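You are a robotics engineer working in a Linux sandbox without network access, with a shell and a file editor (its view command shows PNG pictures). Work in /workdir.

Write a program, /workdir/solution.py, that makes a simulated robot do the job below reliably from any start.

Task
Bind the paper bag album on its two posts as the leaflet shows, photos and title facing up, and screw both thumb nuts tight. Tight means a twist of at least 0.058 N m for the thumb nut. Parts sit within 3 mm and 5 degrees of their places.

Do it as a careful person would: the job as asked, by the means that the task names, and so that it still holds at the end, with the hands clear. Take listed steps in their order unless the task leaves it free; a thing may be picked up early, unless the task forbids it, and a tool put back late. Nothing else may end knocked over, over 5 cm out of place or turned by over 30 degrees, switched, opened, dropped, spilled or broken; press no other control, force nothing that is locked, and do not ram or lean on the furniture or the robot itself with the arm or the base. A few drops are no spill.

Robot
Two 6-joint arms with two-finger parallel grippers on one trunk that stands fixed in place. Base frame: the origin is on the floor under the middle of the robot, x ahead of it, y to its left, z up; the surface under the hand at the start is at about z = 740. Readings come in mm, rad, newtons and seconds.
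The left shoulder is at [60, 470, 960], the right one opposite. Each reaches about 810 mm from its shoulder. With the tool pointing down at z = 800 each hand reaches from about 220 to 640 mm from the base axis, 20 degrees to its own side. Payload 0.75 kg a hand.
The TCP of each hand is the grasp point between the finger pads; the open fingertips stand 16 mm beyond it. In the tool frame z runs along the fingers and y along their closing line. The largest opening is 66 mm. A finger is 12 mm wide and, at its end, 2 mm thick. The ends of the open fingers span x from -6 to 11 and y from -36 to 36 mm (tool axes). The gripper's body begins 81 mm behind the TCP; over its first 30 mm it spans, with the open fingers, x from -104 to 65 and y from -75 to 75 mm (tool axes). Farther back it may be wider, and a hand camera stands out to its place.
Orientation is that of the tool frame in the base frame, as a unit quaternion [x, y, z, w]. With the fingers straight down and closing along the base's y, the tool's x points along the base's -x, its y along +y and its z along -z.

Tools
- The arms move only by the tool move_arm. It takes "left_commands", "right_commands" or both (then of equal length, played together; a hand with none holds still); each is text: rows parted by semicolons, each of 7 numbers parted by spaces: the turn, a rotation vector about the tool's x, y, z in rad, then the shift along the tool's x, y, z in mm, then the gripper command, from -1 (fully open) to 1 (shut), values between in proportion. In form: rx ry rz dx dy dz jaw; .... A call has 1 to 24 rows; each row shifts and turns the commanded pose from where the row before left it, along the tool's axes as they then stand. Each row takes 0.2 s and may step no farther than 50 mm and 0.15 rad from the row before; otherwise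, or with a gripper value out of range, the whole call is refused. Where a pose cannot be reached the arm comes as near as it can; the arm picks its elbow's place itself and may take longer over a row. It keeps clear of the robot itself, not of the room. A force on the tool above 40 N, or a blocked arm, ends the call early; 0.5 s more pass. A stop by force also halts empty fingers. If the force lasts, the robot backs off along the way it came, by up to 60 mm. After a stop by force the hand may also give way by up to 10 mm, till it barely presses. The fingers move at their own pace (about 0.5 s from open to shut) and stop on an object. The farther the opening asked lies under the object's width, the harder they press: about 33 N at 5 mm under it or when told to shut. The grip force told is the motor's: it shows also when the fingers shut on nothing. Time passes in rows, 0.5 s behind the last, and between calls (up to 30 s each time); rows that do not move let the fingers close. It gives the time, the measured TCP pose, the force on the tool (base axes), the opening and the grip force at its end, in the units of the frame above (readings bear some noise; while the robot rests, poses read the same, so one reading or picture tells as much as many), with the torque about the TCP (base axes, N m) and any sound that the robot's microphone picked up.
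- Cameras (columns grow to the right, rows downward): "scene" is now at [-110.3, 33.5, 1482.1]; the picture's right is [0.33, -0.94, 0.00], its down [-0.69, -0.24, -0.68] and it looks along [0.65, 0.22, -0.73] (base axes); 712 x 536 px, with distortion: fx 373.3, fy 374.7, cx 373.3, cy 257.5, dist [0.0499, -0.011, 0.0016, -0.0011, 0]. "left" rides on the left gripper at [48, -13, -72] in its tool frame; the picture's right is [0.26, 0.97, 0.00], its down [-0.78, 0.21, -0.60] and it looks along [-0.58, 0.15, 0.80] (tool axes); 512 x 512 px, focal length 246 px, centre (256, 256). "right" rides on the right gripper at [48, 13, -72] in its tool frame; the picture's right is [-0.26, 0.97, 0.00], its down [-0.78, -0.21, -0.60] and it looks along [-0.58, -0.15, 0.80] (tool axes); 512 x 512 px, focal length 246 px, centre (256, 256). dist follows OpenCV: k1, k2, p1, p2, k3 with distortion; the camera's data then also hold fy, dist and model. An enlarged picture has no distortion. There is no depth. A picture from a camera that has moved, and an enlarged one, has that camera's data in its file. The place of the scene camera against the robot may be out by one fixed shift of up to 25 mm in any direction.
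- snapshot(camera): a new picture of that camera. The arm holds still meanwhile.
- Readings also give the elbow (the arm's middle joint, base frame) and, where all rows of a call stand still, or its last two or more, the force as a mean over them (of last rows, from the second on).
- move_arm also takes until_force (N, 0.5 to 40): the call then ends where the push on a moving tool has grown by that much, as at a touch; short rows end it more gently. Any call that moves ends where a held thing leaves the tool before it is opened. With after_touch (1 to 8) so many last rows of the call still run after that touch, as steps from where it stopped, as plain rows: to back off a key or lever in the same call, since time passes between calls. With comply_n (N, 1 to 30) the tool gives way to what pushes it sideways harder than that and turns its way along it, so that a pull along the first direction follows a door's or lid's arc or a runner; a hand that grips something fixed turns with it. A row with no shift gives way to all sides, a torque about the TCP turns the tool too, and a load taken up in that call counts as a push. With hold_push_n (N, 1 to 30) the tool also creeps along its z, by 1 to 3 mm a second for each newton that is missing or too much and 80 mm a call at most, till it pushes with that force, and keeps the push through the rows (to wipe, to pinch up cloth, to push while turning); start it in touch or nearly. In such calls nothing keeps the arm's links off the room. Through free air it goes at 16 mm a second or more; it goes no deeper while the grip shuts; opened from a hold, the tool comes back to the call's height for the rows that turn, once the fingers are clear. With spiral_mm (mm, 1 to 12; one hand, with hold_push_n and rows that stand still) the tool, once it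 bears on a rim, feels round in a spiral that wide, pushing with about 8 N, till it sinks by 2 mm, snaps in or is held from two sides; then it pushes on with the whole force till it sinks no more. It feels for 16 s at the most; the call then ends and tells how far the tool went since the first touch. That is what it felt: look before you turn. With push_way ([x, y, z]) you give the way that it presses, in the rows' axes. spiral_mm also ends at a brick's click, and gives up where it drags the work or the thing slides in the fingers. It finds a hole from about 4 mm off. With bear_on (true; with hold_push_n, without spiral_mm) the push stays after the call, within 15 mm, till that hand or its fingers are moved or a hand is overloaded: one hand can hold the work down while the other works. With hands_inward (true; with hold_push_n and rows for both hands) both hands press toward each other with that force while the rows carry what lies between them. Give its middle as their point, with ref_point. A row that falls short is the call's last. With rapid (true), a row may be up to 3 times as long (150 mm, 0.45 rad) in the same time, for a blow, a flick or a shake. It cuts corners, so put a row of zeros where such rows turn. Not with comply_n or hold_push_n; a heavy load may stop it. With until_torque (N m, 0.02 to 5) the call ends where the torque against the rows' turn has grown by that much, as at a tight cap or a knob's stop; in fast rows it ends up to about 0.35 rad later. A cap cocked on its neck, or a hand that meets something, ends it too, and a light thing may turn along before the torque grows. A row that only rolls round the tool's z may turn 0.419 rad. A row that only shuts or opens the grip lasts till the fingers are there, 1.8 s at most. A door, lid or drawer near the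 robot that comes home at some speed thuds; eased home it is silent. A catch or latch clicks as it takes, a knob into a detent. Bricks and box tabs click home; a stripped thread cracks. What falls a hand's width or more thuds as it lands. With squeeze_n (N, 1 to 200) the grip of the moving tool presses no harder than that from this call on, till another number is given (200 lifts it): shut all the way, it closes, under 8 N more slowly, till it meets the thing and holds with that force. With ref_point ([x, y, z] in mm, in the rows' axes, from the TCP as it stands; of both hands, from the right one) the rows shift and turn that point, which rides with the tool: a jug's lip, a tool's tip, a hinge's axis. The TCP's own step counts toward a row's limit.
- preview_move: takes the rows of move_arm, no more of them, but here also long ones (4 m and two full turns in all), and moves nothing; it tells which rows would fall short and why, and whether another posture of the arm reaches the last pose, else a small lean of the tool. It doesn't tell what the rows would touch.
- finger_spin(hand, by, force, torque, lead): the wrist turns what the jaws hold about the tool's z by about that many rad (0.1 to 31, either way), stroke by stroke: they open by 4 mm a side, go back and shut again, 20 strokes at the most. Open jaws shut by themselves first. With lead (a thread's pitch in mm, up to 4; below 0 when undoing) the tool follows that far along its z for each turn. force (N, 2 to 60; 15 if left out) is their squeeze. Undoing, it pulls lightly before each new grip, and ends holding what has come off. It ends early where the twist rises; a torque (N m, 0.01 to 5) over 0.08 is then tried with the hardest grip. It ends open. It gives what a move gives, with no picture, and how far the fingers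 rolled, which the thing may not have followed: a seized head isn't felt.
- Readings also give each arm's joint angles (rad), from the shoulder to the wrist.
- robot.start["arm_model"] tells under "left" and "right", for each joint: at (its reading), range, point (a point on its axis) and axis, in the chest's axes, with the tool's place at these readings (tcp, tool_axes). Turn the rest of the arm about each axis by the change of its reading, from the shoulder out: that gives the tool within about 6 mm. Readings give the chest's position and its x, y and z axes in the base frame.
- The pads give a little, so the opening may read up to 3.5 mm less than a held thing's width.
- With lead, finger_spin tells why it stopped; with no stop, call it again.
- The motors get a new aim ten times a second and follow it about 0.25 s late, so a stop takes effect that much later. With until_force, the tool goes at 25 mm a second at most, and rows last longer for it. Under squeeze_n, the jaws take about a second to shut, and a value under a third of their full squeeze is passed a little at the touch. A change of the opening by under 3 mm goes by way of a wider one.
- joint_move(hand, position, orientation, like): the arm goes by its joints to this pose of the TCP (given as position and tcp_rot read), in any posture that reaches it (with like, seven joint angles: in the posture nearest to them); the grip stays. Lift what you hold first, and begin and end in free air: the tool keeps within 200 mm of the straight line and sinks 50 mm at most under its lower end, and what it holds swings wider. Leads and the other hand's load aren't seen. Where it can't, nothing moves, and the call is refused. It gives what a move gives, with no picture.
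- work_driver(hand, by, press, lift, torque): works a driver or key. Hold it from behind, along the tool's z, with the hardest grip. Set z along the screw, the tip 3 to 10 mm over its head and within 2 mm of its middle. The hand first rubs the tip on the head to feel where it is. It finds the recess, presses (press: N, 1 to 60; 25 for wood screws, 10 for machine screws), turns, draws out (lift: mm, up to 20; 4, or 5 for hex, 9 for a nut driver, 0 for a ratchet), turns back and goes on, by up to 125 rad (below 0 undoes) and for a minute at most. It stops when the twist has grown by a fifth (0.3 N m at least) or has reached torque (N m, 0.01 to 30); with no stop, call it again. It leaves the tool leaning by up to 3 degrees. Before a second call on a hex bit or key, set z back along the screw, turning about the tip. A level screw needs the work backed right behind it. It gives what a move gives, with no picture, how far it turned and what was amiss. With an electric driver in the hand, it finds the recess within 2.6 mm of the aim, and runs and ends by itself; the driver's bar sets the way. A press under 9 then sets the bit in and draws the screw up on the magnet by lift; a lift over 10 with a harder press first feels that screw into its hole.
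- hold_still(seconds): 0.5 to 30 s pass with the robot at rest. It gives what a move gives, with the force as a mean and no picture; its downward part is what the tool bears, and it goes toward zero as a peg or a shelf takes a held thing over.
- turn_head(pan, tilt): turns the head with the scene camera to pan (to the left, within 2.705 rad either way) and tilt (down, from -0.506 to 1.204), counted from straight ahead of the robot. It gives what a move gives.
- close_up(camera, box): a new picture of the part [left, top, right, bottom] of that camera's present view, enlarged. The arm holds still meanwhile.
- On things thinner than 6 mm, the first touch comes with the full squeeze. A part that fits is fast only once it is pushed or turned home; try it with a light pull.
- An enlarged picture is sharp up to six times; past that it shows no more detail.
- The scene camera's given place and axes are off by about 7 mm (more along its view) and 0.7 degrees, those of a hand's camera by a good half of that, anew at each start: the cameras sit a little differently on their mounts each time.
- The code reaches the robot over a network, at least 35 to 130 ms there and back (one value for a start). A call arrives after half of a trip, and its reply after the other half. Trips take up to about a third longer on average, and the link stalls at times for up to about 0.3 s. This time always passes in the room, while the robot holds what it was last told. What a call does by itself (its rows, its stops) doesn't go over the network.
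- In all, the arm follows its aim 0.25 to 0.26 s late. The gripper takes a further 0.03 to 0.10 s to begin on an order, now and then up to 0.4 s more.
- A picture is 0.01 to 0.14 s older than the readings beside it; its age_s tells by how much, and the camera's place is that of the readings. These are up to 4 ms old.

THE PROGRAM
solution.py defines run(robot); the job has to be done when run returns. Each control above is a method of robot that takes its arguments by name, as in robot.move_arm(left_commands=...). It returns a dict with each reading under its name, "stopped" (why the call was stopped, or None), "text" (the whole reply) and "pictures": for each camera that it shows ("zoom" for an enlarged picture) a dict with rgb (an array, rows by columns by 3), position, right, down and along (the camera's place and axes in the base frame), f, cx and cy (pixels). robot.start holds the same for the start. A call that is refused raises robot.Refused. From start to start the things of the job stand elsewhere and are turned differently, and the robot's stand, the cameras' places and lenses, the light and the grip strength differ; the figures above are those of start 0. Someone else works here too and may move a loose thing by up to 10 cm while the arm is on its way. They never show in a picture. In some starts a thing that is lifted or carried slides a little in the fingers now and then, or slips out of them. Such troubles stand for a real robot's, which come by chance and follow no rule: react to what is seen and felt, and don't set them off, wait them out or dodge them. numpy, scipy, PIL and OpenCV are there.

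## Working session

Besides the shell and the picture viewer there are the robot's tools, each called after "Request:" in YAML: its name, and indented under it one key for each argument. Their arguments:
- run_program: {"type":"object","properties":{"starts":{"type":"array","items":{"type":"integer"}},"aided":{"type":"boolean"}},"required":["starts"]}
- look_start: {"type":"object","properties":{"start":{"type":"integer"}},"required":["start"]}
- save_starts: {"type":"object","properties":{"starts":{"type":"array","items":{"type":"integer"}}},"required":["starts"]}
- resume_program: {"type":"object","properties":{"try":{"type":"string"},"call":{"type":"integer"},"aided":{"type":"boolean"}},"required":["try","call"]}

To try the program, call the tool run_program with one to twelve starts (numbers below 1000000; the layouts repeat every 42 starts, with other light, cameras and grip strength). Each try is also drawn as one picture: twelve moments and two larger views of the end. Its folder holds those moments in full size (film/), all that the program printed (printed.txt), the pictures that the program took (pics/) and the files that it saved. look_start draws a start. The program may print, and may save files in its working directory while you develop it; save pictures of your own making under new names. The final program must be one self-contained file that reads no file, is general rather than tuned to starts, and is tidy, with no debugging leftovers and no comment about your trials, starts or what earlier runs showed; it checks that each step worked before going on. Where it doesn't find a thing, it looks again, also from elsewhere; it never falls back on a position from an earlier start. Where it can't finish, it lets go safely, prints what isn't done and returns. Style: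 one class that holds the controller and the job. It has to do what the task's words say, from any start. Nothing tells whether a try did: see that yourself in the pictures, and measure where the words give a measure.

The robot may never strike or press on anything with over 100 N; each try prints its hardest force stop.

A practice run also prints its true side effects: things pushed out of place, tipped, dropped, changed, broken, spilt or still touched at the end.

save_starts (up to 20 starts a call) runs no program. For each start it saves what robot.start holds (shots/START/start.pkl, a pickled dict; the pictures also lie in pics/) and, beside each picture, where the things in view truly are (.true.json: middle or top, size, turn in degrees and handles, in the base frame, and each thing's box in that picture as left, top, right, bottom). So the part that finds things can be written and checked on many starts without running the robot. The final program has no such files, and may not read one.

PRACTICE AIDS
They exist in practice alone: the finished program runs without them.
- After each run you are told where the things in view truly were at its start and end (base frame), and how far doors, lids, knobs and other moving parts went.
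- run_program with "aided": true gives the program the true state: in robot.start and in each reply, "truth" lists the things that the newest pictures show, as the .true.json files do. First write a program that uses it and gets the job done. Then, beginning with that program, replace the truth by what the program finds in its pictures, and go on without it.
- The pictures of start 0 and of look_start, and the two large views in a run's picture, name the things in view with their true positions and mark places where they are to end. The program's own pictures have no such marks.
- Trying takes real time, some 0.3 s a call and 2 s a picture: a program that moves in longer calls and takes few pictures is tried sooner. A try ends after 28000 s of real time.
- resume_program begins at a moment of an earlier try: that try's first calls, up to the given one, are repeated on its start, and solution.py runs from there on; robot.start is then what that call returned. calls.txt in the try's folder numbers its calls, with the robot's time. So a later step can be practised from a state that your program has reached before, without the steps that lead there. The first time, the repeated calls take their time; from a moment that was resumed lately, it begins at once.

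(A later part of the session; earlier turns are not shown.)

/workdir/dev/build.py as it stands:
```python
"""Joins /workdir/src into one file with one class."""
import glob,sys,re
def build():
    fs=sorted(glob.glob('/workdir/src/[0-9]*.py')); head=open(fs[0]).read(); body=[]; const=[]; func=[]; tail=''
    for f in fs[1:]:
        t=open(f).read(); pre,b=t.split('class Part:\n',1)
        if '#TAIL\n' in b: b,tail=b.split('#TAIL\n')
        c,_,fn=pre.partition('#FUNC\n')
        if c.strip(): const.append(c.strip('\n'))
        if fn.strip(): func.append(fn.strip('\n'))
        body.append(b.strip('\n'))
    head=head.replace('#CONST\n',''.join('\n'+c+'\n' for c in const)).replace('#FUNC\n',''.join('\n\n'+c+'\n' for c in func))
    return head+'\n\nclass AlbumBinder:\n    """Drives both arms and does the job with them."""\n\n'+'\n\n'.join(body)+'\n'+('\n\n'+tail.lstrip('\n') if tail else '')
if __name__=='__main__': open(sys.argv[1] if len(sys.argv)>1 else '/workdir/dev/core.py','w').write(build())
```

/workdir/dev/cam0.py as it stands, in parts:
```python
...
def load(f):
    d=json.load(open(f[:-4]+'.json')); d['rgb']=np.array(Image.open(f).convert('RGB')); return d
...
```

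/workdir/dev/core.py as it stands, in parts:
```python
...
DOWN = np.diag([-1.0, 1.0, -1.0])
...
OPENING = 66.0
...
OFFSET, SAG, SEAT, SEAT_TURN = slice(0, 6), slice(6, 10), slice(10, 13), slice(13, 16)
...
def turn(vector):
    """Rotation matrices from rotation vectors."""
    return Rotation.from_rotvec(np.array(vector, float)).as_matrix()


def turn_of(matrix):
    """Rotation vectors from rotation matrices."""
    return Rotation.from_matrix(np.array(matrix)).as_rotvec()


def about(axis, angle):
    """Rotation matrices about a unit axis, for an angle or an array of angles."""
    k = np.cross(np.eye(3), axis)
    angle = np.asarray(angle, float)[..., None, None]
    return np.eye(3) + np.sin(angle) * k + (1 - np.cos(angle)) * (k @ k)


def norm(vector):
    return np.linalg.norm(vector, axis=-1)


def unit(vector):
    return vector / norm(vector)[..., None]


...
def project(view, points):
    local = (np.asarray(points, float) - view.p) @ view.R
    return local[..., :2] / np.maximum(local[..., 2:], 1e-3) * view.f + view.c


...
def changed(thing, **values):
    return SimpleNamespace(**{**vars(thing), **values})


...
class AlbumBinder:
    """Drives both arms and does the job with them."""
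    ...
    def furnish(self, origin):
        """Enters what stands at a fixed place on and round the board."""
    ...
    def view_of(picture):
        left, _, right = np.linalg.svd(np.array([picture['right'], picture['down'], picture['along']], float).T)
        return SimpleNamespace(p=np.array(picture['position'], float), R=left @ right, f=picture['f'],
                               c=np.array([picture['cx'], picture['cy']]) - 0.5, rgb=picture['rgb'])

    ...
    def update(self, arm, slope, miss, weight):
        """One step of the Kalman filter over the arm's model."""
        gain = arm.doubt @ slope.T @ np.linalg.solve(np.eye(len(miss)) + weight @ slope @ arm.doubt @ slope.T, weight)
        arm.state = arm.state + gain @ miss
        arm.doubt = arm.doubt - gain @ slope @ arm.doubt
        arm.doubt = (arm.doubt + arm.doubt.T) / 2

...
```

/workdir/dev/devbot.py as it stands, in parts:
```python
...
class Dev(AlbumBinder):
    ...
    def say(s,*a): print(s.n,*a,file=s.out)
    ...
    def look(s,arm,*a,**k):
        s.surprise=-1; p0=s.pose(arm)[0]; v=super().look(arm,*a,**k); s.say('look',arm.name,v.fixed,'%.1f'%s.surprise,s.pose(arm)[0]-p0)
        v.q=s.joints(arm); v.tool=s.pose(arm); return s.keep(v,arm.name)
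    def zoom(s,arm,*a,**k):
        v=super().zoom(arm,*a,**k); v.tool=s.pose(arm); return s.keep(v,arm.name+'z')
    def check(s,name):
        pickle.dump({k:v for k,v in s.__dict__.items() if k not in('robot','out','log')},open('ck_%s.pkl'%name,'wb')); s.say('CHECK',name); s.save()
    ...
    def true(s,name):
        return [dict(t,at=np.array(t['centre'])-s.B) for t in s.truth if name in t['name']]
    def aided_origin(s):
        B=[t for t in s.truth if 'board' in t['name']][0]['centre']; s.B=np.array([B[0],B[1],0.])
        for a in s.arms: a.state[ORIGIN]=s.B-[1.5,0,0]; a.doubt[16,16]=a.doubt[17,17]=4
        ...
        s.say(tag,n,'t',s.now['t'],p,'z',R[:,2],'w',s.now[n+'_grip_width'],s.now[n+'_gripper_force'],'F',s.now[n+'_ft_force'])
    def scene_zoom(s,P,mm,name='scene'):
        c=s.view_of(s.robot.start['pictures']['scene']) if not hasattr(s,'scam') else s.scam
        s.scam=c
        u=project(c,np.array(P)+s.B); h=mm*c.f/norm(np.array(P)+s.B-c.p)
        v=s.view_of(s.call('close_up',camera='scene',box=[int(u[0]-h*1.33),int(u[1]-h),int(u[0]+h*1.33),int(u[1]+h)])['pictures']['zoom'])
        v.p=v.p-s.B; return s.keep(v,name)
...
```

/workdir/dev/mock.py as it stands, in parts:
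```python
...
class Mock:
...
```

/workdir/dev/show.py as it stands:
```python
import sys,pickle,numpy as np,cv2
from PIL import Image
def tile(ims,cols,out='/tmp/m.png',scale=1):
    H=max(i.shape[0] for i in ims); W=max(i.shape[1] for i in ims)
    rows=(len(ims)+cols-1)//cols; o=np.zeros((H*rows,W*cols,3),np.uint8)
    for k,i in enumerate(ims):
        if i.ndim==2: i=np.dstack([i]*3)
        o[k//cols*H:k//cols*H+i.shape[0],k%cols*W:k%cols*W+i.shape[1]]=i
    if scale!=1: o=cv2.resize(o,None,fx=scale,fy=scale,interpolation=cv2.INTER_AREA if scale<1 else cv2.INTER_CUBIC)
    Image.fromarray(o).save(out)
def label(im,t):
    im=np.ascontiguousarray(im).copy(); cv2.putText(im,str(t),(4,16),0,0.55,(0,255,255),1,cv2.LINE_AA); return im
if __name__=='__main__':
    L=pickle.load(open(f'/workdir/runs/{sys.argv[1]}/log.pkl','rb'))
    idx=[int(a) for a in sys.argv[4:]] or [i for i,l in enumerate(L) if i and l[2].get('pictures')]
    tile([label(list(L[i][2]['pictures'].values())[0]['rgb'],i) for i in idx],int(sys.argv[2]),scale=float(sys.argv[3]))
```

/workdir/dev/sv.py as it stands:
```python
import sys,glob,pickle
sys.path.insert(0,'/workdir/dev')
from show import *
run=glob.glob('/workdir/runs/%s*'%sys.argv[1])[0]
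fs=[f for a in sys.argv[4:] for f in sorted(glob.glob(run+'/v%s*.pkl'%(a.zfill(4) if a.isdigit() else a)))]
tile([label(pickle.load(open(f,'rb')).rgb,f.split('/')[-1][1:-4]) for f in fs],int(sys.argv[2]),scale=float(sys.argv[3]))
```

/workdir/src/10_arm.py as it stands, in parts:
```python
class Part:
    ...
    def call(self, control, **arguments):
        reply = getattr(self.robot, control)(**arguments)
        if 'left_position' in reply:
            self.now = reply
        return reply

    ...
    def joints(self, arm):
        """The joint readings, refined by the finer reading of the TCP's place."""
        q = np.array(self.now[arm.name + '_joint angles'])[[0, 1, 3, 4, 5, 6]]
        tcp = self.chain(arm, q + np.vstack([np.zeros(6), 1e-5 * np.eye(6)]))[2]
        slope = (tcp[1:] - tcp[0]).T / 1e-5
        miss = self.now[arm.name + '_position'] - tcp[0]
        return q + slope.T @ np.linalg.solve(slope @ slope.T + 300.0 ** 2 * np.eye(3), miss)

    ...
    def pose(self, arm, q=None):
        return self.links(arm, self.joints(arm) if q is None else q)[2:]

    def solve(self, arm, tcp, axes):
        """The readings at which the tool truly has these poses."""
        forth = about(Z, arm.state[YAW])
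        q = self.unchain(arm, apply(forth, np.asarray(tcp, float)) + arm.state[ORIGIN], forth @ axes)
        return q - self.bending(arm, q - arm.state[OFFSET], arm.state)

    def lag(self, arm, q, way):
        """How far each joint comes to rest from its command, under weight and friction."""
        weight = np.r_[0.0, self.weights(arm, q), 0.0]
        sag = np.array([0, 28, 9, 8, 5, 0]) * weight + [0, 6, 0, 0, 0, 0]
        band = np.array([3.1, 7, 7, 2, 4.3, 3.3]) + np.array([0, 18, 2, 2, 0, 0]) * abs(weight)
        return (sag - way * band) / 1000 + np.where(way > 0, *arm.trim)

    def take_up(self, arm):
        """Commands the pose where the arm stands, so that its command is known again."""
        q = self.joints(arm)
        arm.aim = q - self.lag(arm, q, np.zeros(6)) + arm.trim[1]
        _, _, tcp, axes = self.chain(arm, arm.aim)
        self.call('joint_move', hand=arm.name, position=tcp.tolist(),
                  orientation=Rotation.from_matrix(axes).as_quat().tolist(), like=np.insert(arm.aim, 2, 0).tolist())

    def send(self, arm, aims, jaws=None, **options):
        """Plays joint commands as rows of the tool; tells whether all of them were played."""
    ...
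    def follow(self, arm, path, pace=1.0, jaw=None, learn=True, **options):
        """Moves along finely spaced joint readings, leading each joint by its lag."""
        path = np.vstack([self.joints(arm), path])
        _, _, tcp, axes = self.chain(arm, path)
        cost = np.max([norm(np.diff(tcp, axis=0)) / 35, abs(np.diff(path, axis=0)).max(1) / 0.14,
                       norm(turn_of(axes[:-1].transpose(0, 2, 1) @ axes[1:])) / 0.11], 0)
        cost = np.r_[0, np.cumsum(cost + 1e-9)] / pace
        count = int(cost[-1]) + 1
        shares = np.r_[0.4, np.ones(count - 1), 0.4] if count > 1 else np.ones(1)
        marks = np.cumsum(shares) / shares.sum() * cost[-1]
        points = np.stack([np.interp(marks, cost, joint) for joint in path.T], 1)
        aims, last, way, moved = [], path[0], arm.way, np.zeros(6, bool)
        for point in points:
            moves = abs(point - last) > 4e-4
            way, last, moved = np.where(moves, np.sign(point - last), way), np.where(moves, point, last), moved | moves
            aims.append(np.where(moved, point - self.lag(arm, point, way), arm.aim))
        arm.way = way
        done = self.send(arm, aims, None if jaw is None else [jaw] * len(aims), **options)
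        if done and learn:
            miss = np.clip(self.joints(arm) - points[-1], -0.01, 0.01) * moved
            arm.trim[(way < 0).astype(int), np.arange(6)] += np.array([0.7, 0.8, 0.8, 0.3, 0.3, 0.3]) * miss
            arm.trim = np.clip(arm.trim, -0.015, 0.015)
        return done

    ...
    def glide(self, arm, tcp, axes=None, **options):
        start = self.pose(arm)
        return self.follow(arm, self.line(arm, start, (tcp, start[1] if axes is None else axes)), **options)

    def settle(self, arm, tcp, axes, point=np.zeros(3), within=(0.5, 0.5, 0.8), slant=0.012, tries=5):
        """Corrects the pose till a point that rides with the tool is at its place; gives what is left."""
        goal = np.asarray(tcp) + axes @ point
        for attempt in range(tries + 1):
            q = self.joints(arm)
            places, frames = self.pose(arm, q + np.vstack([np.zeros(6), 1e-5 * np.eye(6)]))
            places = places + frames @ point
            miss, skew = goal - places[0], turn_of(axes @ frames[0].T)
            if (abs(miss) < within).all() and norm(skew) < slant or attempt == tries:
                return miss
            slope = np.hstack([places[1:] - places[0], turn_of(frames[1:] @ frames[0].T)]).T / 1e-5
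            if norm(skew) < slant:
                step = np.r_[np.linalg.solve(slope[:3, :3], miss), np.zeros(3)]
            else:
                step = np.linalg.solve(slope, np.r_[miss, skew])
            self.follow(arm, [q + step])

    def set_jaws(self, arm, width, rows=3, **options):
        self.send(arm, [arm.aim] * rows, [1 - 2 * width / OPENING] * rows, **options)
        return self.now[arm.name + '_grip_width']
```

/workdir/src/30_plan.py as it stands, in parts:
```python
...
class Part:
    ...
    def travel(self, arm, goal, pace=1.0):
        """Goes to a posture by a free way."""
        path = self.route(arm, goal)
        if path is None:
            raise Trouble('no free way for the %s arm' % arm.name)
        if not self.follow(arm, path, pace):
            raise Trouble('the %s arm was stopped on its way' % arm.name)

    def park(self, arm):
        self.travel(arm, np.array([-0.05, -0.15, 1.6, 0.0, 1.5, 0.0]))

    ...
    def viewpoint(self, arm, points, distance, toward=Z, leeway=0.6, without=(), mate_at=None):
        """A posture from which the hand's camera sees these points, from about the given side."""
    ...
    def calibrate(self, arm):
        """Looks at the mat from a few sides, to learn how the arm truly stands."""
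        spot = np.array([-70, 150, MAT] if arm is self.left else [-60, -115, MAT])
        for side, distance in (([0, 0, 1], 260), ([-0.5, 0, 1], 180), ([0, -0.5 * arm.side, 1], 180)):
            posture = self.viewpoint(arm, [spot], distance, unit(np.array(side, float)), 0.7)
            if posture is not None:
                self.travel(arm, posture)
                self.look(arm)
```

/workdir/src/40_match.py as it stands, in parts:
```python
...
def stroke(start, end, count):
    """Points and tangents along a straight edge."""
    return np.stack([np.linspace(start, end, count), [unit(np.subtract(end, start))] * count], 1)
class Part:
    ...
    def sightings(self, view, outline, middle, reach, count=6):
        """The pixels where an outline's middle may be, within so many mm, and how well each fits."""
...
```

View /tmp/m.png

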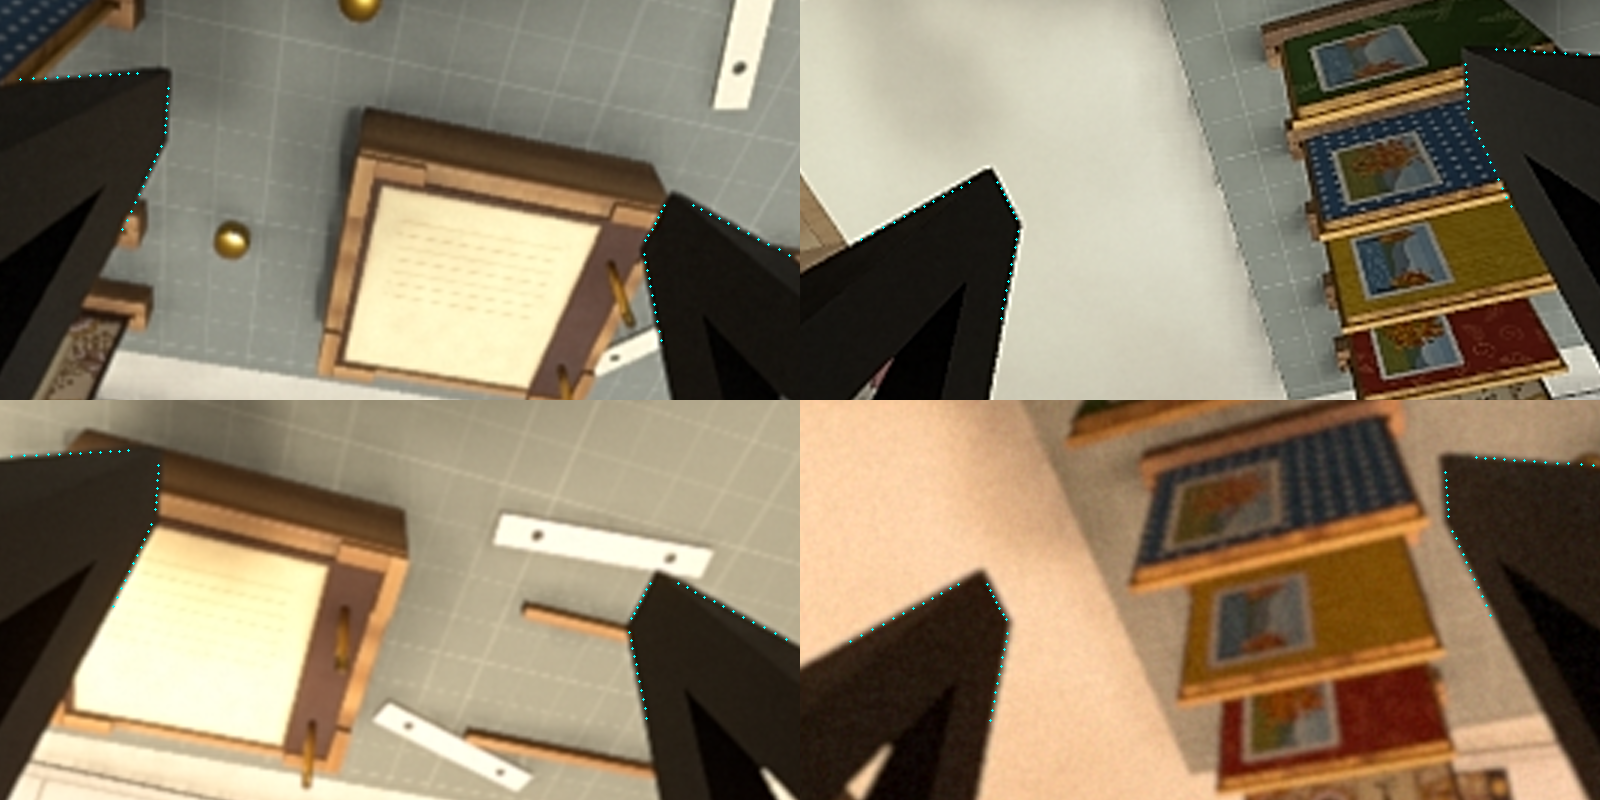

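```bash
cd /workdir; cat >> src/40_match.py <<'E'

    def fix_fingers(self, arm):
        """Corrects the camera's seat by where it sees the open fingertips."""
        tcp, axes = self.pose(arm)
        corners = np.array([[10.3, 10.75, 0], [6.8, 3.75, 16], [6.8, 0, 16], [-1.2, 0, 16], [-5.2, 0.25, 0]])
        corners = (corners + OPENING / 2 * Y) * np.array([[[1, -1, 1]], [[1, 1, 1]]])
        tips = corners[:, 2:4].mean(1)
        view = self.zoom(arm, tcp + tips @ axes.T, 16)
        view = changed(view, p=(view.p - tcp) @ axes, R=axes.T @ view.R)
        found = [self.sightings(view, np.vstack([stroke(a, b, 14), stroke(c, d, 10), stroke(d, e, 14)]), tip, 13, 1)
                 for (a, b, c, d, e), tip in zip(corners, tips)]
        if min(fit[0] for _, fit in found) < 0.4:
            return False
        seen, state, doubt = np.ravel([pixels for pixels, _ in found]), arm.state, arm.doubt
        for _ in range(3):
            pixels = np.array([project(changed(view, p=arm.camera.p + near[SEAT], R=turn(near[SEAT_TURN]) @ arm.camera.R),
                                       tips).ravel() for near in arm.state + np.vstack([np.zeros(26), 1e-5 * np.eye(26)])])
            slope = (pixels[1:] - pixels[0]).T / 1e-5
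            miss = seen - pixels[0] + slope @ (arm.state - state)
            arm.state, arm.doubt = state, doubt
            if miss @ np.linalg.solve(slope @ doubt @ slope.T + 2 * np.eye(4), miss) > 25:
                return False
            self.update(arm, slope, miss, np.eye(4) / 0.5)
        return True
E
python3 - <<'E'
p='/workdir/src/30_plan.py'; t=open(p).read()
t=t.replace("""        for side, distance in (([0, 0, 1], 260)""","""        seated = False
        for side, distance in (([0, 0, 1], 260)""").replace("""                self.look(arm)
""","""                seated = seated or self.fix_fingers(arm)
                self.look(arm)
""")
open(p,'w').write(t)
p='/workdir/src/10_arm.py'; t=open(p).read()
t=t.replace("np.array([0.7, 0.8, 0.8, 0.3, 0.3, 0.3]) * miss","np.array([0.5, 0.6, 0.5, 0.3, 0.3, 0.3]) * miss").replace("-0.01, 0.01) * moved","-0.015, 0.015) * moved").replace("np.clip(arm.trim, -0.015, 0.015)","np.clip(arm.trim, -0.02, 0.02)")
i=t.index("    def settle("); j=t.index("    def set_jaws")
t=t[:i]+'''    def slopes(self, arm, point):
        """The joints, a point that rides with the tool, the tool's axes, and how both follow each joint."""
        q = self.joints(arm)
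        places, frames = self.pose(arm, q + np.vstack([np.zeros(6), 1e-5 * np.eye(6)]))
        places = places + frames @ point
        return q, places[0], frames[0], np.hstack([places[1:] - places[0], turn_of(frames[1:] @ frames[0].T)]).T / 1e-5

    def settle(self, arm, goal, axes, point, within=0.7, above=(-1.0, 1.0), slant=(0.025, 0.025, 0.012), tries=6):
        """Brings a point that rides with the tool to where the shoulder alone would lower it onto a goal.

        It ends between the given heights above the goal; what is left of the error sideways is given back.
        """
        for attempt in range(tries + 1):
            q, place, now, slope = self.slopes(arm, point)
            fall, height = slope[:3, 1] / slope[2, 1], place[2] - goal[2]
            aside, skew = goal + height * fall - place, turn_of(axes @ now.T)
            square, level = (abs(skew) < slant).all(), above[0] < height < above[1]
            if norm(aside) < within and square and level or attempt == tries:
                return norm(aside)
            if square:
                step = np.r_[np.linalg.solve(slope[:3, :3], aside), np.zeros(3)]
            else:
                step = np.linalg.solve(slope, np.r_[aside, skew])
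            landing = height + slope[2] @ step - slope[2, 1] * step[1]
            step[1] = 0 if above[0] < landing < above[1] else (np.mean(above) - landing) / slope[2, 1]
            step[[0, 2]] *= norm(slope[:2, [0, 2]].T) * abs(step[[0, 2]]) > 0.55 * within
            self.follow(arm, [q + step])

    def sink(self, arm, point, depth, rows=3, **options):
        """Lowers the tool by the shoulder alone, which leaves the other joints where they stick."""
        q, _, _, slope = self.slopes(arm, point)
        step = -depth / slope[2, 1]
        arm.way = np.where(np.arange(6) == 1, np.sign(step), arm.way)
        aims = np.tile(arm.aim, (rows, 1))
        aims[:, 1] = q[1] + step * np.linspace(0, 1, rows + 1)[1:] - self.lag(arm, q, arm.way)[1]
        return self.send(arm, aims, **options)

'''+t[j:]
open(p,'w').write(t)
E
python3 dev/build.py; sed -i 's/        def scene_zoom(s/        def fix_fingers(s,a): return True\n        def scene_zoom(s/' dev/mock.py
cat > solution.py <<'E'
import sys; sys.path.insert(0,'/workdir/dev')
from devbot import *
def run(robot):
    b=Dev(robot); b.aided_origin(); b.furnish(b.B); L,R=b.arms; b.top=807
    for a in b.arms: b.take_up(a)
    b.park(R); b.calibrate(L); b.say(L.state[SEAT])
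    n=np.array([-77,-83,758.]); g=np.array([3,0,9.])
    for side in ([-1,.3,.45],[0,.2,1]):
        b.travel(L,b.viewpoint(L,[n+6*Z],110,unit(np.array(side)),.4)); b.look(L); b.zoom(L,[n+6*Z],15)
    T=DOWN; b.travel(L,b.solve(L,n+50*Z,T)); b.look(L); b.zoom(L,[n+6*Z],15)
    b.set_jaws(L,34); b.glide(L,n+16*Z-T@g,T,pace=.5); b.say(b.settle(L,n+9*Z,T,g,above=(3,9)))
    b.sink(L,g,b.slopes(L,g)[1][2]-767); b.state(L); b.look(L); b.zoom(L,[n+6*Z],15)
    b.set_jaws(L,0,5); b.state(L); b.zoom(L,[n+6*Z],15)
    p,T1=b.pose(L); o=T1.T@(n-p); o[1]=0; b.say('inhand',o); b.o=o
    b.glide(L,p+110*Z,T); b.zoom(L,[p+110*Z+T@o],15)
    b.travel(L,b.solve(L,b.posts[0]+[0,0,30]-T@o,T)); b.look(L)
    b.glide(L,b.posts[0]+[0,0,8]-T@o,T,pace=.3); b.say(b.settle(L,b.posts[0],T,o,within=.5,above=(2,7))); b.look(L); b.zoom(L,[b.posts[0]],20)
    b.check('hover')
    for i in range(4):
        b.sink(L,o,3); b.say(b.slopes(L,o)[1]-b.posts[0],b.now['left_ft_force'])
    b.scene_zoom(b.posts[0],30); b.check('on')
    for i in range(3):
        r=b.call('finger_spin',hand='left',by=20,force=10,lead=0.8,torque=0.07); b.say(r['text'][:300],r['text'][-300:]); b.say(b.slopes(L,o)[1]-b.posts[0]); b.scene_zoom(b.posts[0],30)
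    b.say(b.true('nut')); b.check('end')
E

```

```text
(no output)
```

Request:
run_program:
  starts: [0]
  aided: true

```text
start 0: the program ran to its end; ended at 302 s after 55 calls; force stops 0; side effects: bind back is still touched; bind nut2 is still touched; picture: runs/017_start0/film.png
truly, at the start (base frame, mm): paper bag page middle [521.0, -55.0, 819.0], turned -180.0 degrees; spacer strip middle [541.0, 306.0, 760.0], turned -132.0 degrees; paper bag page middle [347.0, -55.0, 819.0], turned -180.0 degrees; spacer strip middle [349.0, 260.0, 760.0], turned -75.0 degrees; paper bag page middle [463.0, -55.0, 819.0], turned -180.0 degrees; spacer strip middle [400.0, 401.0, 760.0], turned -74.0 degrees; paper bag page middle [405.0, -55.0, 819.0], turned -180.0 degrees; spacer strip middle [520.0, 486.0, 770.0], turned -90.0 degrees; floral front cover middle [582.0, -55.0, 822.0], turned -22.0 degrees; thumb nut middle [527.0, 52.0, 765.0], turned -136.0 degrees; thumb nut middle [388.0, 97.0, 765.0], turned 17.0 degrees; post-bound back cover middle [505.0, 180.0, 826.0], turned -90.0 degrees; binding project board middle [465.0, 180.0, 774.0], turned -90.0 degrees
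truly, at the end (base frame, mm): paper bag page middle [520.0, -55.0, 819.0], turned -180.0 degrees; spacer strip middle [541.0, 306.0, 760.0], turned -132.0 degrees; paper bag page middle [346.0, -55.0, 819.0], turned -180.0 degrees; spacer strip middle [349.0, 260.0, 760.0], turned -75.0 degrees; paper bag page middle [462.0, -55.0, 819.0], turned -180.0 degrees; spacer strip middle [400.0, 401.0, 760.0], turned -74.0 degrees; paper bag page middle [404.0, -55.0, 819.0], turned -180.0 degrees; spacer strip middle [520.0, 486.0, 770.0], turned -90.0 degrees; floral front cover middle [582.0, -55.0, 822.0], turned -8.0 degrees; thumb nut middle [527.0, 52.0, 765.0], turned -136.0 degrees; thumb nut middle [471.0, 232.0, 851.0], turned -126.0 degrees; post-bound back cover middle [506.0, 180.0, 826.0], turned -90.0 degrees; binding project board middle [465.0, 180.0, 774.0], turned -90.0 degrees; album binding leaflet middle [792.0, 123.0, 873.0], turned -90.0 degrees
```

```bash
cd /workdir; cat runs/017*/out.txt | cut -c1-420; python3 dev/sv.py 017 6 0.55 '*leftz' '*scene'
```

```text
6 look left True 5.3 [-1.35 -1.45 -0.66]
8 look left True 2.4 [-0.29 -0.48 -0.42]
10 look left True 3.1 [ 0.08  1.09 -0.2 ]
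10 [ 0.94 -0.49  2.27]
12 look left True 16.5 [-0.44 -2.68  0.92]
16 look left True 13.1 [ 0.12 -0.23  0.19]
19 look left True 4.9 [-0.37  0.02  0.22]
27 0.48998659407804435
28  left t 37.2 [-74.77 -83.1  776.75] z [-0.01  0.   -1.  ] w 34.0 0.2 F [-6.6, 6.4, 0.6]
29 look left True 3.7 [ 0.19  0.07 -0.01]
31  left t 39.1 [-74.35 -83.26 776.77] z [-0.01  0.   -1.  ] w 16.3 32.8 F [-1.3, 2.4, 1.4]
32 inhand [ 2.51  0.   18.79]
36 look left True 2.7 [ 0.08  0.75 -0.46]
42 0.20310370259882252
43 look left True 0.7 [-0.03 -0.16 -0.01]
44 CHECK hover
45 [-0.91  0.1  -0.42] [-2.5, 1.2, 0.3]
46 [-1.1  -0.04 -3.2 ] [-0.8, 0.7, 1.8]
47 [-1.13  0.11 -3.64] [-2.2, 1.9, 3.5]
48 [-1.15  0.11 -3.71] [-1.1, 1.5, 5.4]
49 CHECK on
50 t: 111.9
left_position: [470.2, 234.6, 867.4]
left_tcp_rot: [0.999, 0.024, -0.029, -0.01]
left_ft_force: [5.5, -3.2, -0.4]
left_mean force: [3.48, -1.85, 0.27]
left_ft_torque: [0.12, 0.12, 0.01]
left_grip_width: 65.8
left_gripper_force: 0.0
left_joint angles: [0.517, 0.553, 0.0, 1.417, 0.014, 1.229, dth: 66.0
right_gripper_force: 0.1
right_joint angles: [-0.059, -0.164, 0.0, 1.604, 0.0, 1.497, -0.01]
right_elbow: [70.0, -471.1, 1265.8]
chest position: [0.1, 0.0, 960.0]
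chest axes: [[1.0, 0.0, 0.0], [0.0, 1.0, 0.0], [0.0, 0.0, 1.0]]
head pan, tilt: [0.333, 0.819]
fingers rolled: 6.301
strokes: 6
50 [ 1.3  -0.54 -1.7 ]
52 STOP the grip shut on nothing t: 213.2 | left_position: [468.9, 235.0, 836.5] | left_tcp_rot: [0.99, 0.139, -0.023, -0.018] | left_ft_force: [2.6, -2.0, 0.1] | left_mean force: [-0.2, 0.22, 0.24] | left_ft_torque: [0.07, 0.16, -0.02] | left_g
52 t: 213.2
left_position: [468.9, 235.0, 836.5]
left_tcp_rot: [0.99, 0.139, -0.023, -0.018]
left_ft_force: [2.6, -2.0, 0.1]
left_mean force: [-0.2, 0.22, 0.24]
left_ft_torque: [0.07, 0.16, -0.02]
left_grip_width: 10.7
left_gripper_force: 17.2
left_joint angles: [0.522, 0.595, 0.0, 1.459, -0.002, 1.147 
right_joint angles: [-0.059, -0.164, 0.0, 1.604, 0.0, 1.497, -0.01]
right_elbow: [70.0, -471.1, 1265.8]
chest position: [0.1, 0.0, 960.0]
chest axes: [[1.0, 0.0, 0.0], [0.0, 1.0, 0.0], [0.0, 0.0, 1.0]]
head pan, tilt: [0.333, 0.819]
fingers rolled: 4.747
strokes: 4
stopped: the grip shut on nothing
52 [  0.08   0.69 -32.67]
54 STOP the grip shut on nothing t: 302.2 | left_position: [471.2, 236.2, 823.6] | left_tcp_rot: [-0.525, 0.851, 0.03, -0.012] | left_ft_force: [-1.4, 0.3, 4.1] | left_mean force: [-1.16, 0.24, 4.3] | left_ft_torque: [0.01, -0.09, 0.01] | left_g
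54 t: 302.2
left_position: [471.2, 236.2, 823.6]
left_tcp_rot: [-0.525, 0.851, 0.03, -0.012]
left_ft_force: [-1.4, 0.3, 4.1]
left_mean force: [-1.16, 0.24, 4.3]
left_ft_torque: [0.01, -0.09, 0.01]
left_grip_width: 6.1
left_gripper_force: 10.2
left_joint angles: [0.52, 0.623, 0.0, 1.456, -0.007, 1.126,  joint angles: [-0.059, -0.164, 0.0, 1.604, 0.0, 1.497, -0.01]
right_elbow: [70.0, -471.1, 1265.8]
chest position: [0.0, 0.0, 960.0]
chest axes: [[1.0, 0.0, 0.0002], [0.0, 1.0, 0.0], [-0.0002, 0.0, 1.0]]
head pan, tilt: [0.333, 0.819]
fingers rolled: 3.491
strokes: 2
stopped: the grip shut on nothing
54 [ -1.34  -0.89 -45.61]
55 [{'name': 'thumb nut', 'centre': [527.0, 52.0, 765.0], 'size': [18.0, 18.0, 13.0], 'yaw': -136.0, 'tilt': 0, 'foot_top_z': [758.0, 771.0], 'at': array([  62., -128.,  765.])}, {'name': 'thumb nut', 'centre': [471.0, 232.0, 851.0], 'size': [18.0, 18.0, 13.0], 'yaw': -126.0, 'tilt': 0, 'foot_top_z': [845.0, 858.0], 'at': array([  6.,  52., 851.])}]
55 CHECK end
```

View /tmp/m.png

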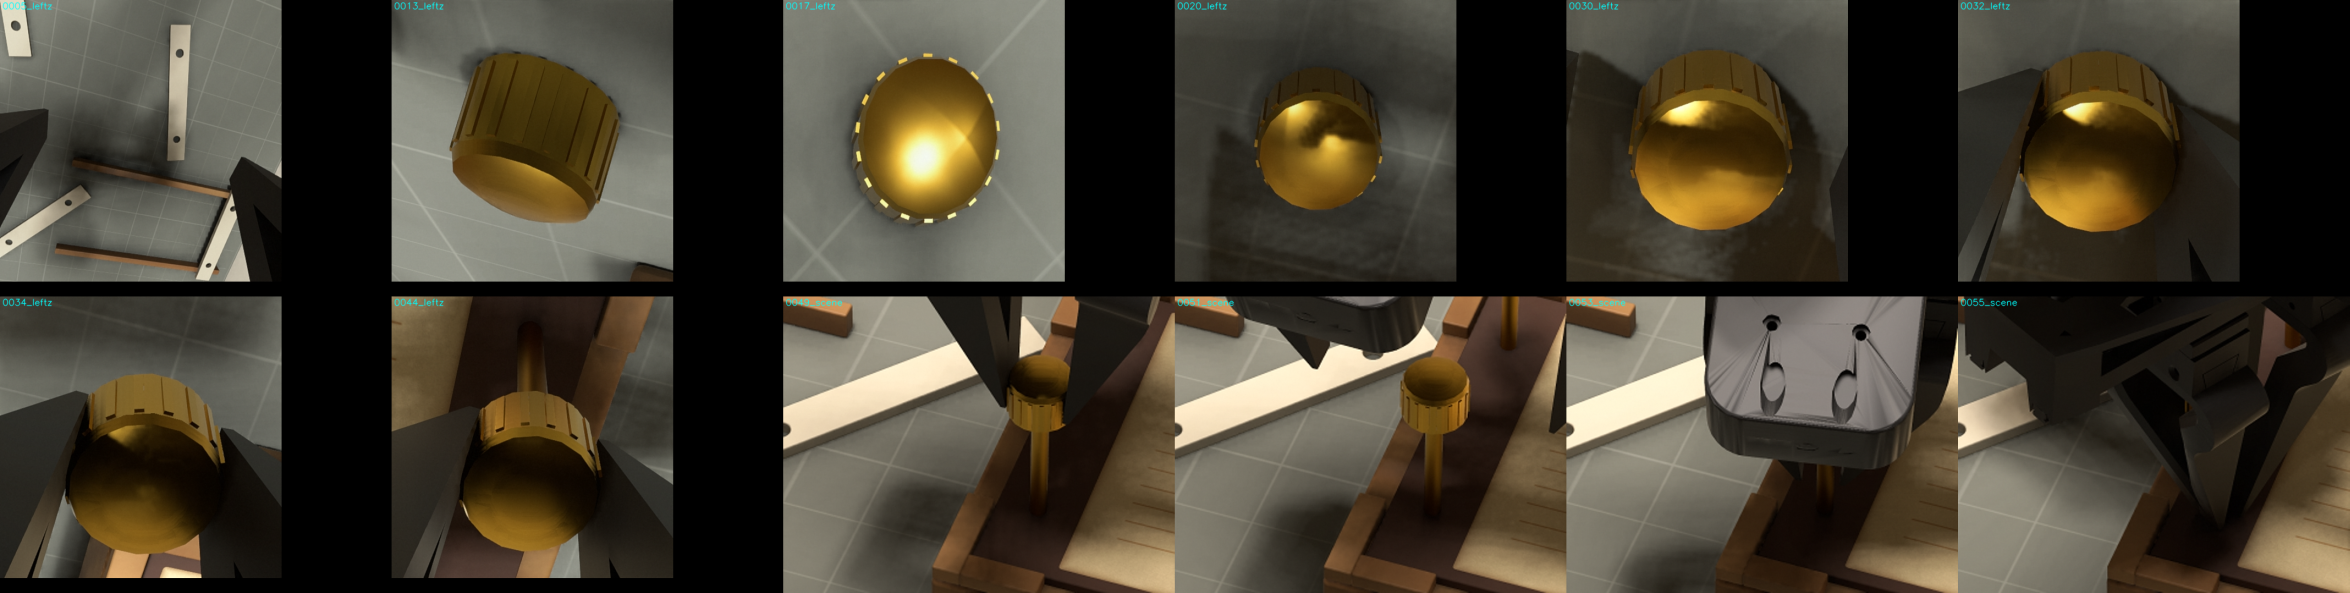

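```bash
cd /workdir; cat > solution.py <<'E'
import sys; sys.path.insert(0,'/workdir/dev')
from devbot import *
def run(robot):
    b=Dev(robot,'/workdir/runs/017_start0/ck_on.pkl'); L,R=b.arms; o=b.o
    b.travel(R,b.viewpoint(R,[b.posts[0]],150,unit(np.array([-.3,-1,.45])),.5,without=('post0','post1'))); b.look(R); b.zoom(R,[b.posts[0]],18)
    T0=b.pose(L)[1]; c=b.posts[0]-[0,0,4.]
    def arc(a0,a1,z):
        T=about(Z,np.linspace(a0,a1,30))@DOWN; return b.solve(L,c+z*Z-T@o,T)
    at=0
    for i in range(16):
        F=10 if i<12 else 200
        b.set_jaws(L,0,6,squeeze_n=F); t0=b.now['left_ft_torque'][2]; w=b.now['left_grip_width'],b.now['left_gripper_force']
        b.follow(L,arc(at,-1.3,-min(i*.3,3)),learn=False); at=1.3
        b.say(i,'t',b.now['t'],w,'tq',t0,b.now['left_ft_torque'][2],'lag %.1f'%(1000*(b.joints(L)-L.aim)[5]),b.slopes(L,o)[1]-b.posts[0],b.now['left_ft_force'],[l for l in b.now['text'].split('\n') if 'sound' in l or 'hear' in l])
        b.set_jaws(L,28); b.follow(L,arc(-1.3,at,-min(i*.3,3))); b.zoom(R,[b.posts[0]],18); t=[t for t in b.true('nut') if t['at'][2]>800]; b.say('   ',[(x['yaw'],x['foot_top_z']) for x in t],b.slopes(L,o)[1]-b.posts[0])
    b.check('end')
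E

```

```text
(no output)
```

Request:
resume_program:
  try: "017_start0"
  call: 49
  aided: true

```text
start 0: the program crashed; ended at 53 s after 0 calls; force stops 0; side effects: bind nut2 is still touched; picture: runs/018_start0/film.png
truly, at the start (base frame, mm): paper bag page middle [521.0, -55.0, 819.0], turned -180.0 degrees; spacer strip middle [541.0, 306.0, 760.0], turned -132.0 degrees; paper bag page middle [347.0, -55.0, 819.0], turned -180.0 degrees; spacer strip middle [349.0, 260.0, 760.0], turned -75.0 degrees; paper bag page middle [463.0, -55.0, 819.0], turned -180.0 degrees; spacer strip middle [400.0, 401.0, 760.0], turned -74.0 degrees; paper bag page middle [405.0, -55.0, 819.0], turned -180.0 degrees; spacer strip middle [520.0, 486.0, 770.0], turned -90.0 degrees; floral front cover middle [582.0, -55.0, 822.0], turned -22.0 degrees; thumb nut middle [527.0, 52.0, 765.0], turned -136.0 degrees; thumb nut middle [388.0, 97.0, 765.0], turned 17.0 degrees; post-bound back cover middle [505.0, 180.0, 826.0], turned -90.0 degrees; binding project board middle [465.0, 180.0, 774.0], turned -90.0 degrees
truly, at the end (base frame, mm): paper bag page middle [521.0, -55.0, 819.0], turned -180.0 degrees; spacer strip middle [541.0, 306.0, 760.0], turned -132.0 degrees; paper bag page middle [347.0, -55.0, 819.0], turned -180.0 degrees; spacer strip middle [349.0, 260.0, 760.0], turned -75.0 degrees; paper bag page middle [463.0, -55.0, 819.0], turned -180.0 degrees; spacer strip middle [400.0, 401.0, 760.0], turned -74.0 degrees; paper bag page middle [405.0, -55.0, 819.0], turned -180.0 degrees; spacer strip middle [520.0, 486.0, 770.0], turned -90.0 degrees; floral front cover middle [582.0, -55.0, 822.0], turned -20.0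 degrees; thumb nut middle [527.0, 52.0, 765.0], turned -136.0 degrees; thumb nut middle [469.0, 232.0, 853.0], turned 19.0 degrees; post-bound back cover middle [505.0, 180.0, 826.0], turned -90.0 degrees; binding project board middle [465.0, 180.0, 774.0], turned -90.0 degrees; album binding leaflet middle [792.0, 123.0, 873.0], turned -90.0 degrees
Traceback (most recent call last):
  File "solution.py", line 5, in run
    b.travel(R,b.viewpoint(R,[b.posts[0]],150,unit(np.array([-.3,-1,.45])),.5,without=('post0','post1'))); b.look(R); b.zoom(R,[b.posts[0]],18)
    ~~~~~~~~^^^^^^^^^^^^^^^^^^^^^^^^^^^^^^^^^^^^^^^^^^^^^^^^^^^^^^^^^^^^^^^^^^^^^^^^^^^^^^^^^^^^^^^^^^^^^
  File "/workdir/dev/core.py", line 685, in travel
    path = self.route(arm, goal)
  File "/workdir/dev/core.py", line 641, in route
    ends = np.clip([self.joints(arm), goal], JOINT_LOW + 0.002, JOINT_HIGH - 0.002)
ValueError: setting an array element with a sequence. The requested array has an inhomogeneous shape after 1 dimensions. The detected shape was (2,) + inhomogeneous part.
```

```bash
cd /workdir; cat runs/018*/out.txt | cut -c1-220
```

```text
(no output)
```

```bash
cd /workdir; sed -i '/b.travel(R,b.viewpoint/d; s/b.zoom(R,\[b.posts\[0\]\],18)/b.scene_zoom(b.posts[0],30)/' solution.py
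```

```text
(no output)
```

Request:
resume_program:
  try: "017_start0"
  call: 49
  aided: true

```text
start 0: the program ran to its end; ended at 307 s after 111 calls; force stops 0; side effects: none; picture: runs/019_start0/film.png
truly, at the start (base frame, mm): paper bag page middle [521.0, -55.0, 819.0], turned -180.0 degrees; spacer strip middle [541.0, 306.0, 760.0], turned -132.0 degrees; paper bag page middle [347.0, -55.0, 819.0], turned -180.0 degrees; spacer strip middle [349.0, 260.0, 760.0], turned -75.0 degrees; paper bag page middle [463.0, -55.0, 819.0], turned -180.0 degrees; spacer strip middle [400.0, 401.0, 760.0], turned -74.0 degrees; paper bag page middle [405.0, -55.0, 819.0], turned -180.0 degrees; spacer strip middle [520.0, 486.0, 770.0], turned -90.0 degrees; floral front cover middle [582.0, -55.0, 822.0], turned -22.0 degrees; thumb nut middle [527.0, 52.0, 765.0], turned -136.0 degrees; thumb nut middle [388.0, 97.0, 765.0], turned 17.0 degrees; post-bound back cover middle [505.0, 180.0, 826.0], turned -90.0 degrees; binding project board middle [465.0, 180.0, 774.0], turned -90.0 degrees
truly, at the end (base frame, mm): paper bag page middle [520.0, -55.0, 819.0], turned -180.0 degrees; spacer strip middle [541.0, 306.0, 760.0], turned -132.0 degrees; paper bag page middle [346.0, -55.0, 819.0], turned -180.0 degrees; spacer strip middle [349.0, 260.0, 760.0], turned -75.0 degrees; paper bag page middle [462.0, -55.0, 819.0], turned -180.0 degrees; spacer strip middle [400.0, 401.0, 760.0], turned -74.0 degrees; paper bag page middle [404.0, -55.0, 819.0], turned -180.0 degrees; spacer strip middle [520.0, 486.0, 770.0], turned -90.0 degrees; floral front cover middle [582.0, -55.0, 822.0], turned -21.0 degrees; thumb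 nut middle [527.0, 52.0, 765.0], turned -136.0 degrees; thumb nut middle [471.0, 233.0, 848.0], turned 36.0 degrees; post-bound back cover middle [506.0, 181.0, 826.0], turned -90.0 degrees; binding project board middle [465.0, 180.0, 774.0], turned -90.0 degrees; album binding leaflet middle [792.0, 123.0, 873.0], turned -90.0 degrees
```

```bash
cd /workdir; cat runs/019*/out.txt | cut -c1-220
```

```text
51 0 t 57.9 (16.7, 11.1) tq -0.03 0.0 lag 7.8 [ 0.22 -0.62 -3.69] [8.5, -5.0, -1.4] []
55     [(-53.0, [846.0, 860.0])] [ 2.41  0.49 -1.42]
58 1 t 74.6 (17.8, 9.3) tq 0.0 0.03 lag 0.8 [ 0.43 -1.89 -2.92] [6.9, -3.8, 0.3] []
62     [(172.0, [846.0, 859.0])] [-0.1  -0.1  -2.85]
65 2 t 90.8 (17.6, 9.7) tq -0.03 0.04 lag 3.8 [ 0.29 -0.88 -4.1 ] [4.5, -4.6, 0.1] []
69     [(37.0, [846.0, 859.0])] [ 1.   -0.94 -4.46]
72 3 t 107.0 (17.6, 9.0) tq -0.02 0.02 lag 7.8 [ 0.18 -0.64 -4.66] [8.0, -4.1, -0.2] []
76     [(-97.0, [845.0, 859.0])] [ 0.31 -0.37 -4.88]
79 4 t 123.3 (17.6, 9.5) tq 0.0 0.04 lag 5.8 [ 0.04 -0.22 -5.08] [5.3, -4.1, 0.1] []
83     [(116.0, [845.0, 858.0])] [ 0.35 -0.36 -4.58]
86 5 t 139.5 (17.8, 9.2) tq 0.03 0.0 lag 2.8 [ 0.2  -0.98 -4.74] [5.3, -4.6, 0.3] []
90     [(-34.0, [845.0, 858.0])] [ 0.75 -0.42 -5.28]
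93 6 t 155.8 (16.7, 8.7) tq 0.01 0.06 lag 3.8 [ 0.24 -1.18 -5.29] [7.8, -5.8, 0.7] []
97     [(174.0, [844.0, 858.0])] [ 1.11  0.51 -5.7 ]
100 7 t 172.2 (17.5, 8.7) tq -0.03 0.03 lag -4.2 [ 0.53 -1.12 -6.27] [6.9, -6.2, 0.3] []
104     [(37.0, [844.0, 857.0])] [ 1.63 -0.5  -6.23]
107 8 t 188.2 (17.8, 8.8) tq -0.01 0.02 lag -1.2 [ 0.25 -0.06 -6.36] [8.3, -5.7, 0.4] []
111     [(-97.0, [844.0, 857.0])] [ 1.11  0.61 -6.02]
114 9 t 204.6 (17.6, 9.5) tq 0.0 0.03 lag -2.2 [ 0.18  1.15 -6.68] [2.6, -2.9, 0.3] []
118     [(128.0, [844.0, 857.0])] [ 0.53  0.14 -5.76]
121 10 t 220.5 (17.6, 8.6) tq 0.04 0.05 lag -2.2 [-0.03  1.1  -7.68] [8.6, -5.9, 0.2] []
125     [(-7.0, [843.0, 857.0])] [ 0.53 -0.49 -6.67]
128 11 t 236.7 (17.6, 9.5) tq 0.0 0.0 lag -6.2 [ 0.07  0.78 -7.69] [5.4, -4.4, 0.1] []
132     [(-142.0, [843.0, 856.0])] [ 0.28  0.6  -6.53]
135 12 t 252.5 (17.0, 32.8) tq -0.03 0.05 lag -6.2 [ 0.7  -0.75 -6.91] [7.1, -5.8, -0.3] []
139     [(81.0, [843.0, 856.0])] [ 0.56  0.03 -6.4 ]
142 13 t 268.2 (17.2, 33.1) tq 0.0 0.03 lag -6.2 [ 0.44 -0.19 -7.66] [8.6, -7.4, 0.6] []
146     [(-54.0, [842.0, 856.0])] [ 0.57  0.16 -7.11]
149 14 t 283.8 (17.2, 32.6) tq 0.02 0.02 lag -13.2 [ 0.65 -0.75 -7.3 ] [2.4, -3.9, -2.6] []
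153     [(171.0, [842.0, 855.0])] [ 1.8  -1.07 -6.06]
156 15 t 299.4 (17.2, 33.0) tq -0.04 0.05 lag -8.2 [ 0.47 -0.21 -6.66] [1.9, -2.6, -4.3] []
160     [(36.0, [842.0, 855.0])] [ 2.99 -0.39 -5.23]
160 CHECK end
```

```bash
cd /workdir
cat > /tmp/t6.py <<'E'
import sys; sys.path.insert(0,'/workdir/dev')
from devbot import *; from show import *; from mock import *
ims=[]
for n in range(42):
    m=Mock(n); im=m.start['pictures']['scene']['rgb']; T=json.load(open(glob.glob(f'/workdir/shots/{n}/pics/*scene.true.json')[0]))['things']
    B=np.array([t for t in T if 'board' in t['name']][0]['centre'])*[1,1,0]
    pc=m.start['pictures']['scene']; v=AlbumBinder.view_of(pc)
    def crop(P,w,h):
        u,_=cv2.projectPoints(((np.array(P)+B-v.p)@v.R)[None],np.zeros(3),np.zeros(3),np.array([[pc['f'],0,pc['cx']],[0,pc['fy'],pc['cy']],[0,0,1]]),pc['dist'])
        return cv2.getRectSubPix(np.ascontiguousarray(im),(w,h),tuple(float(x) for x in u.ravel()))
    ims.append(label(np.hstack([crop([300,-20,880],170,120),crop([0,-235,830],90,120)]),n))
tile(ims,6)
E
python3 /tmp/t6.py
```

```text
(no output)
```

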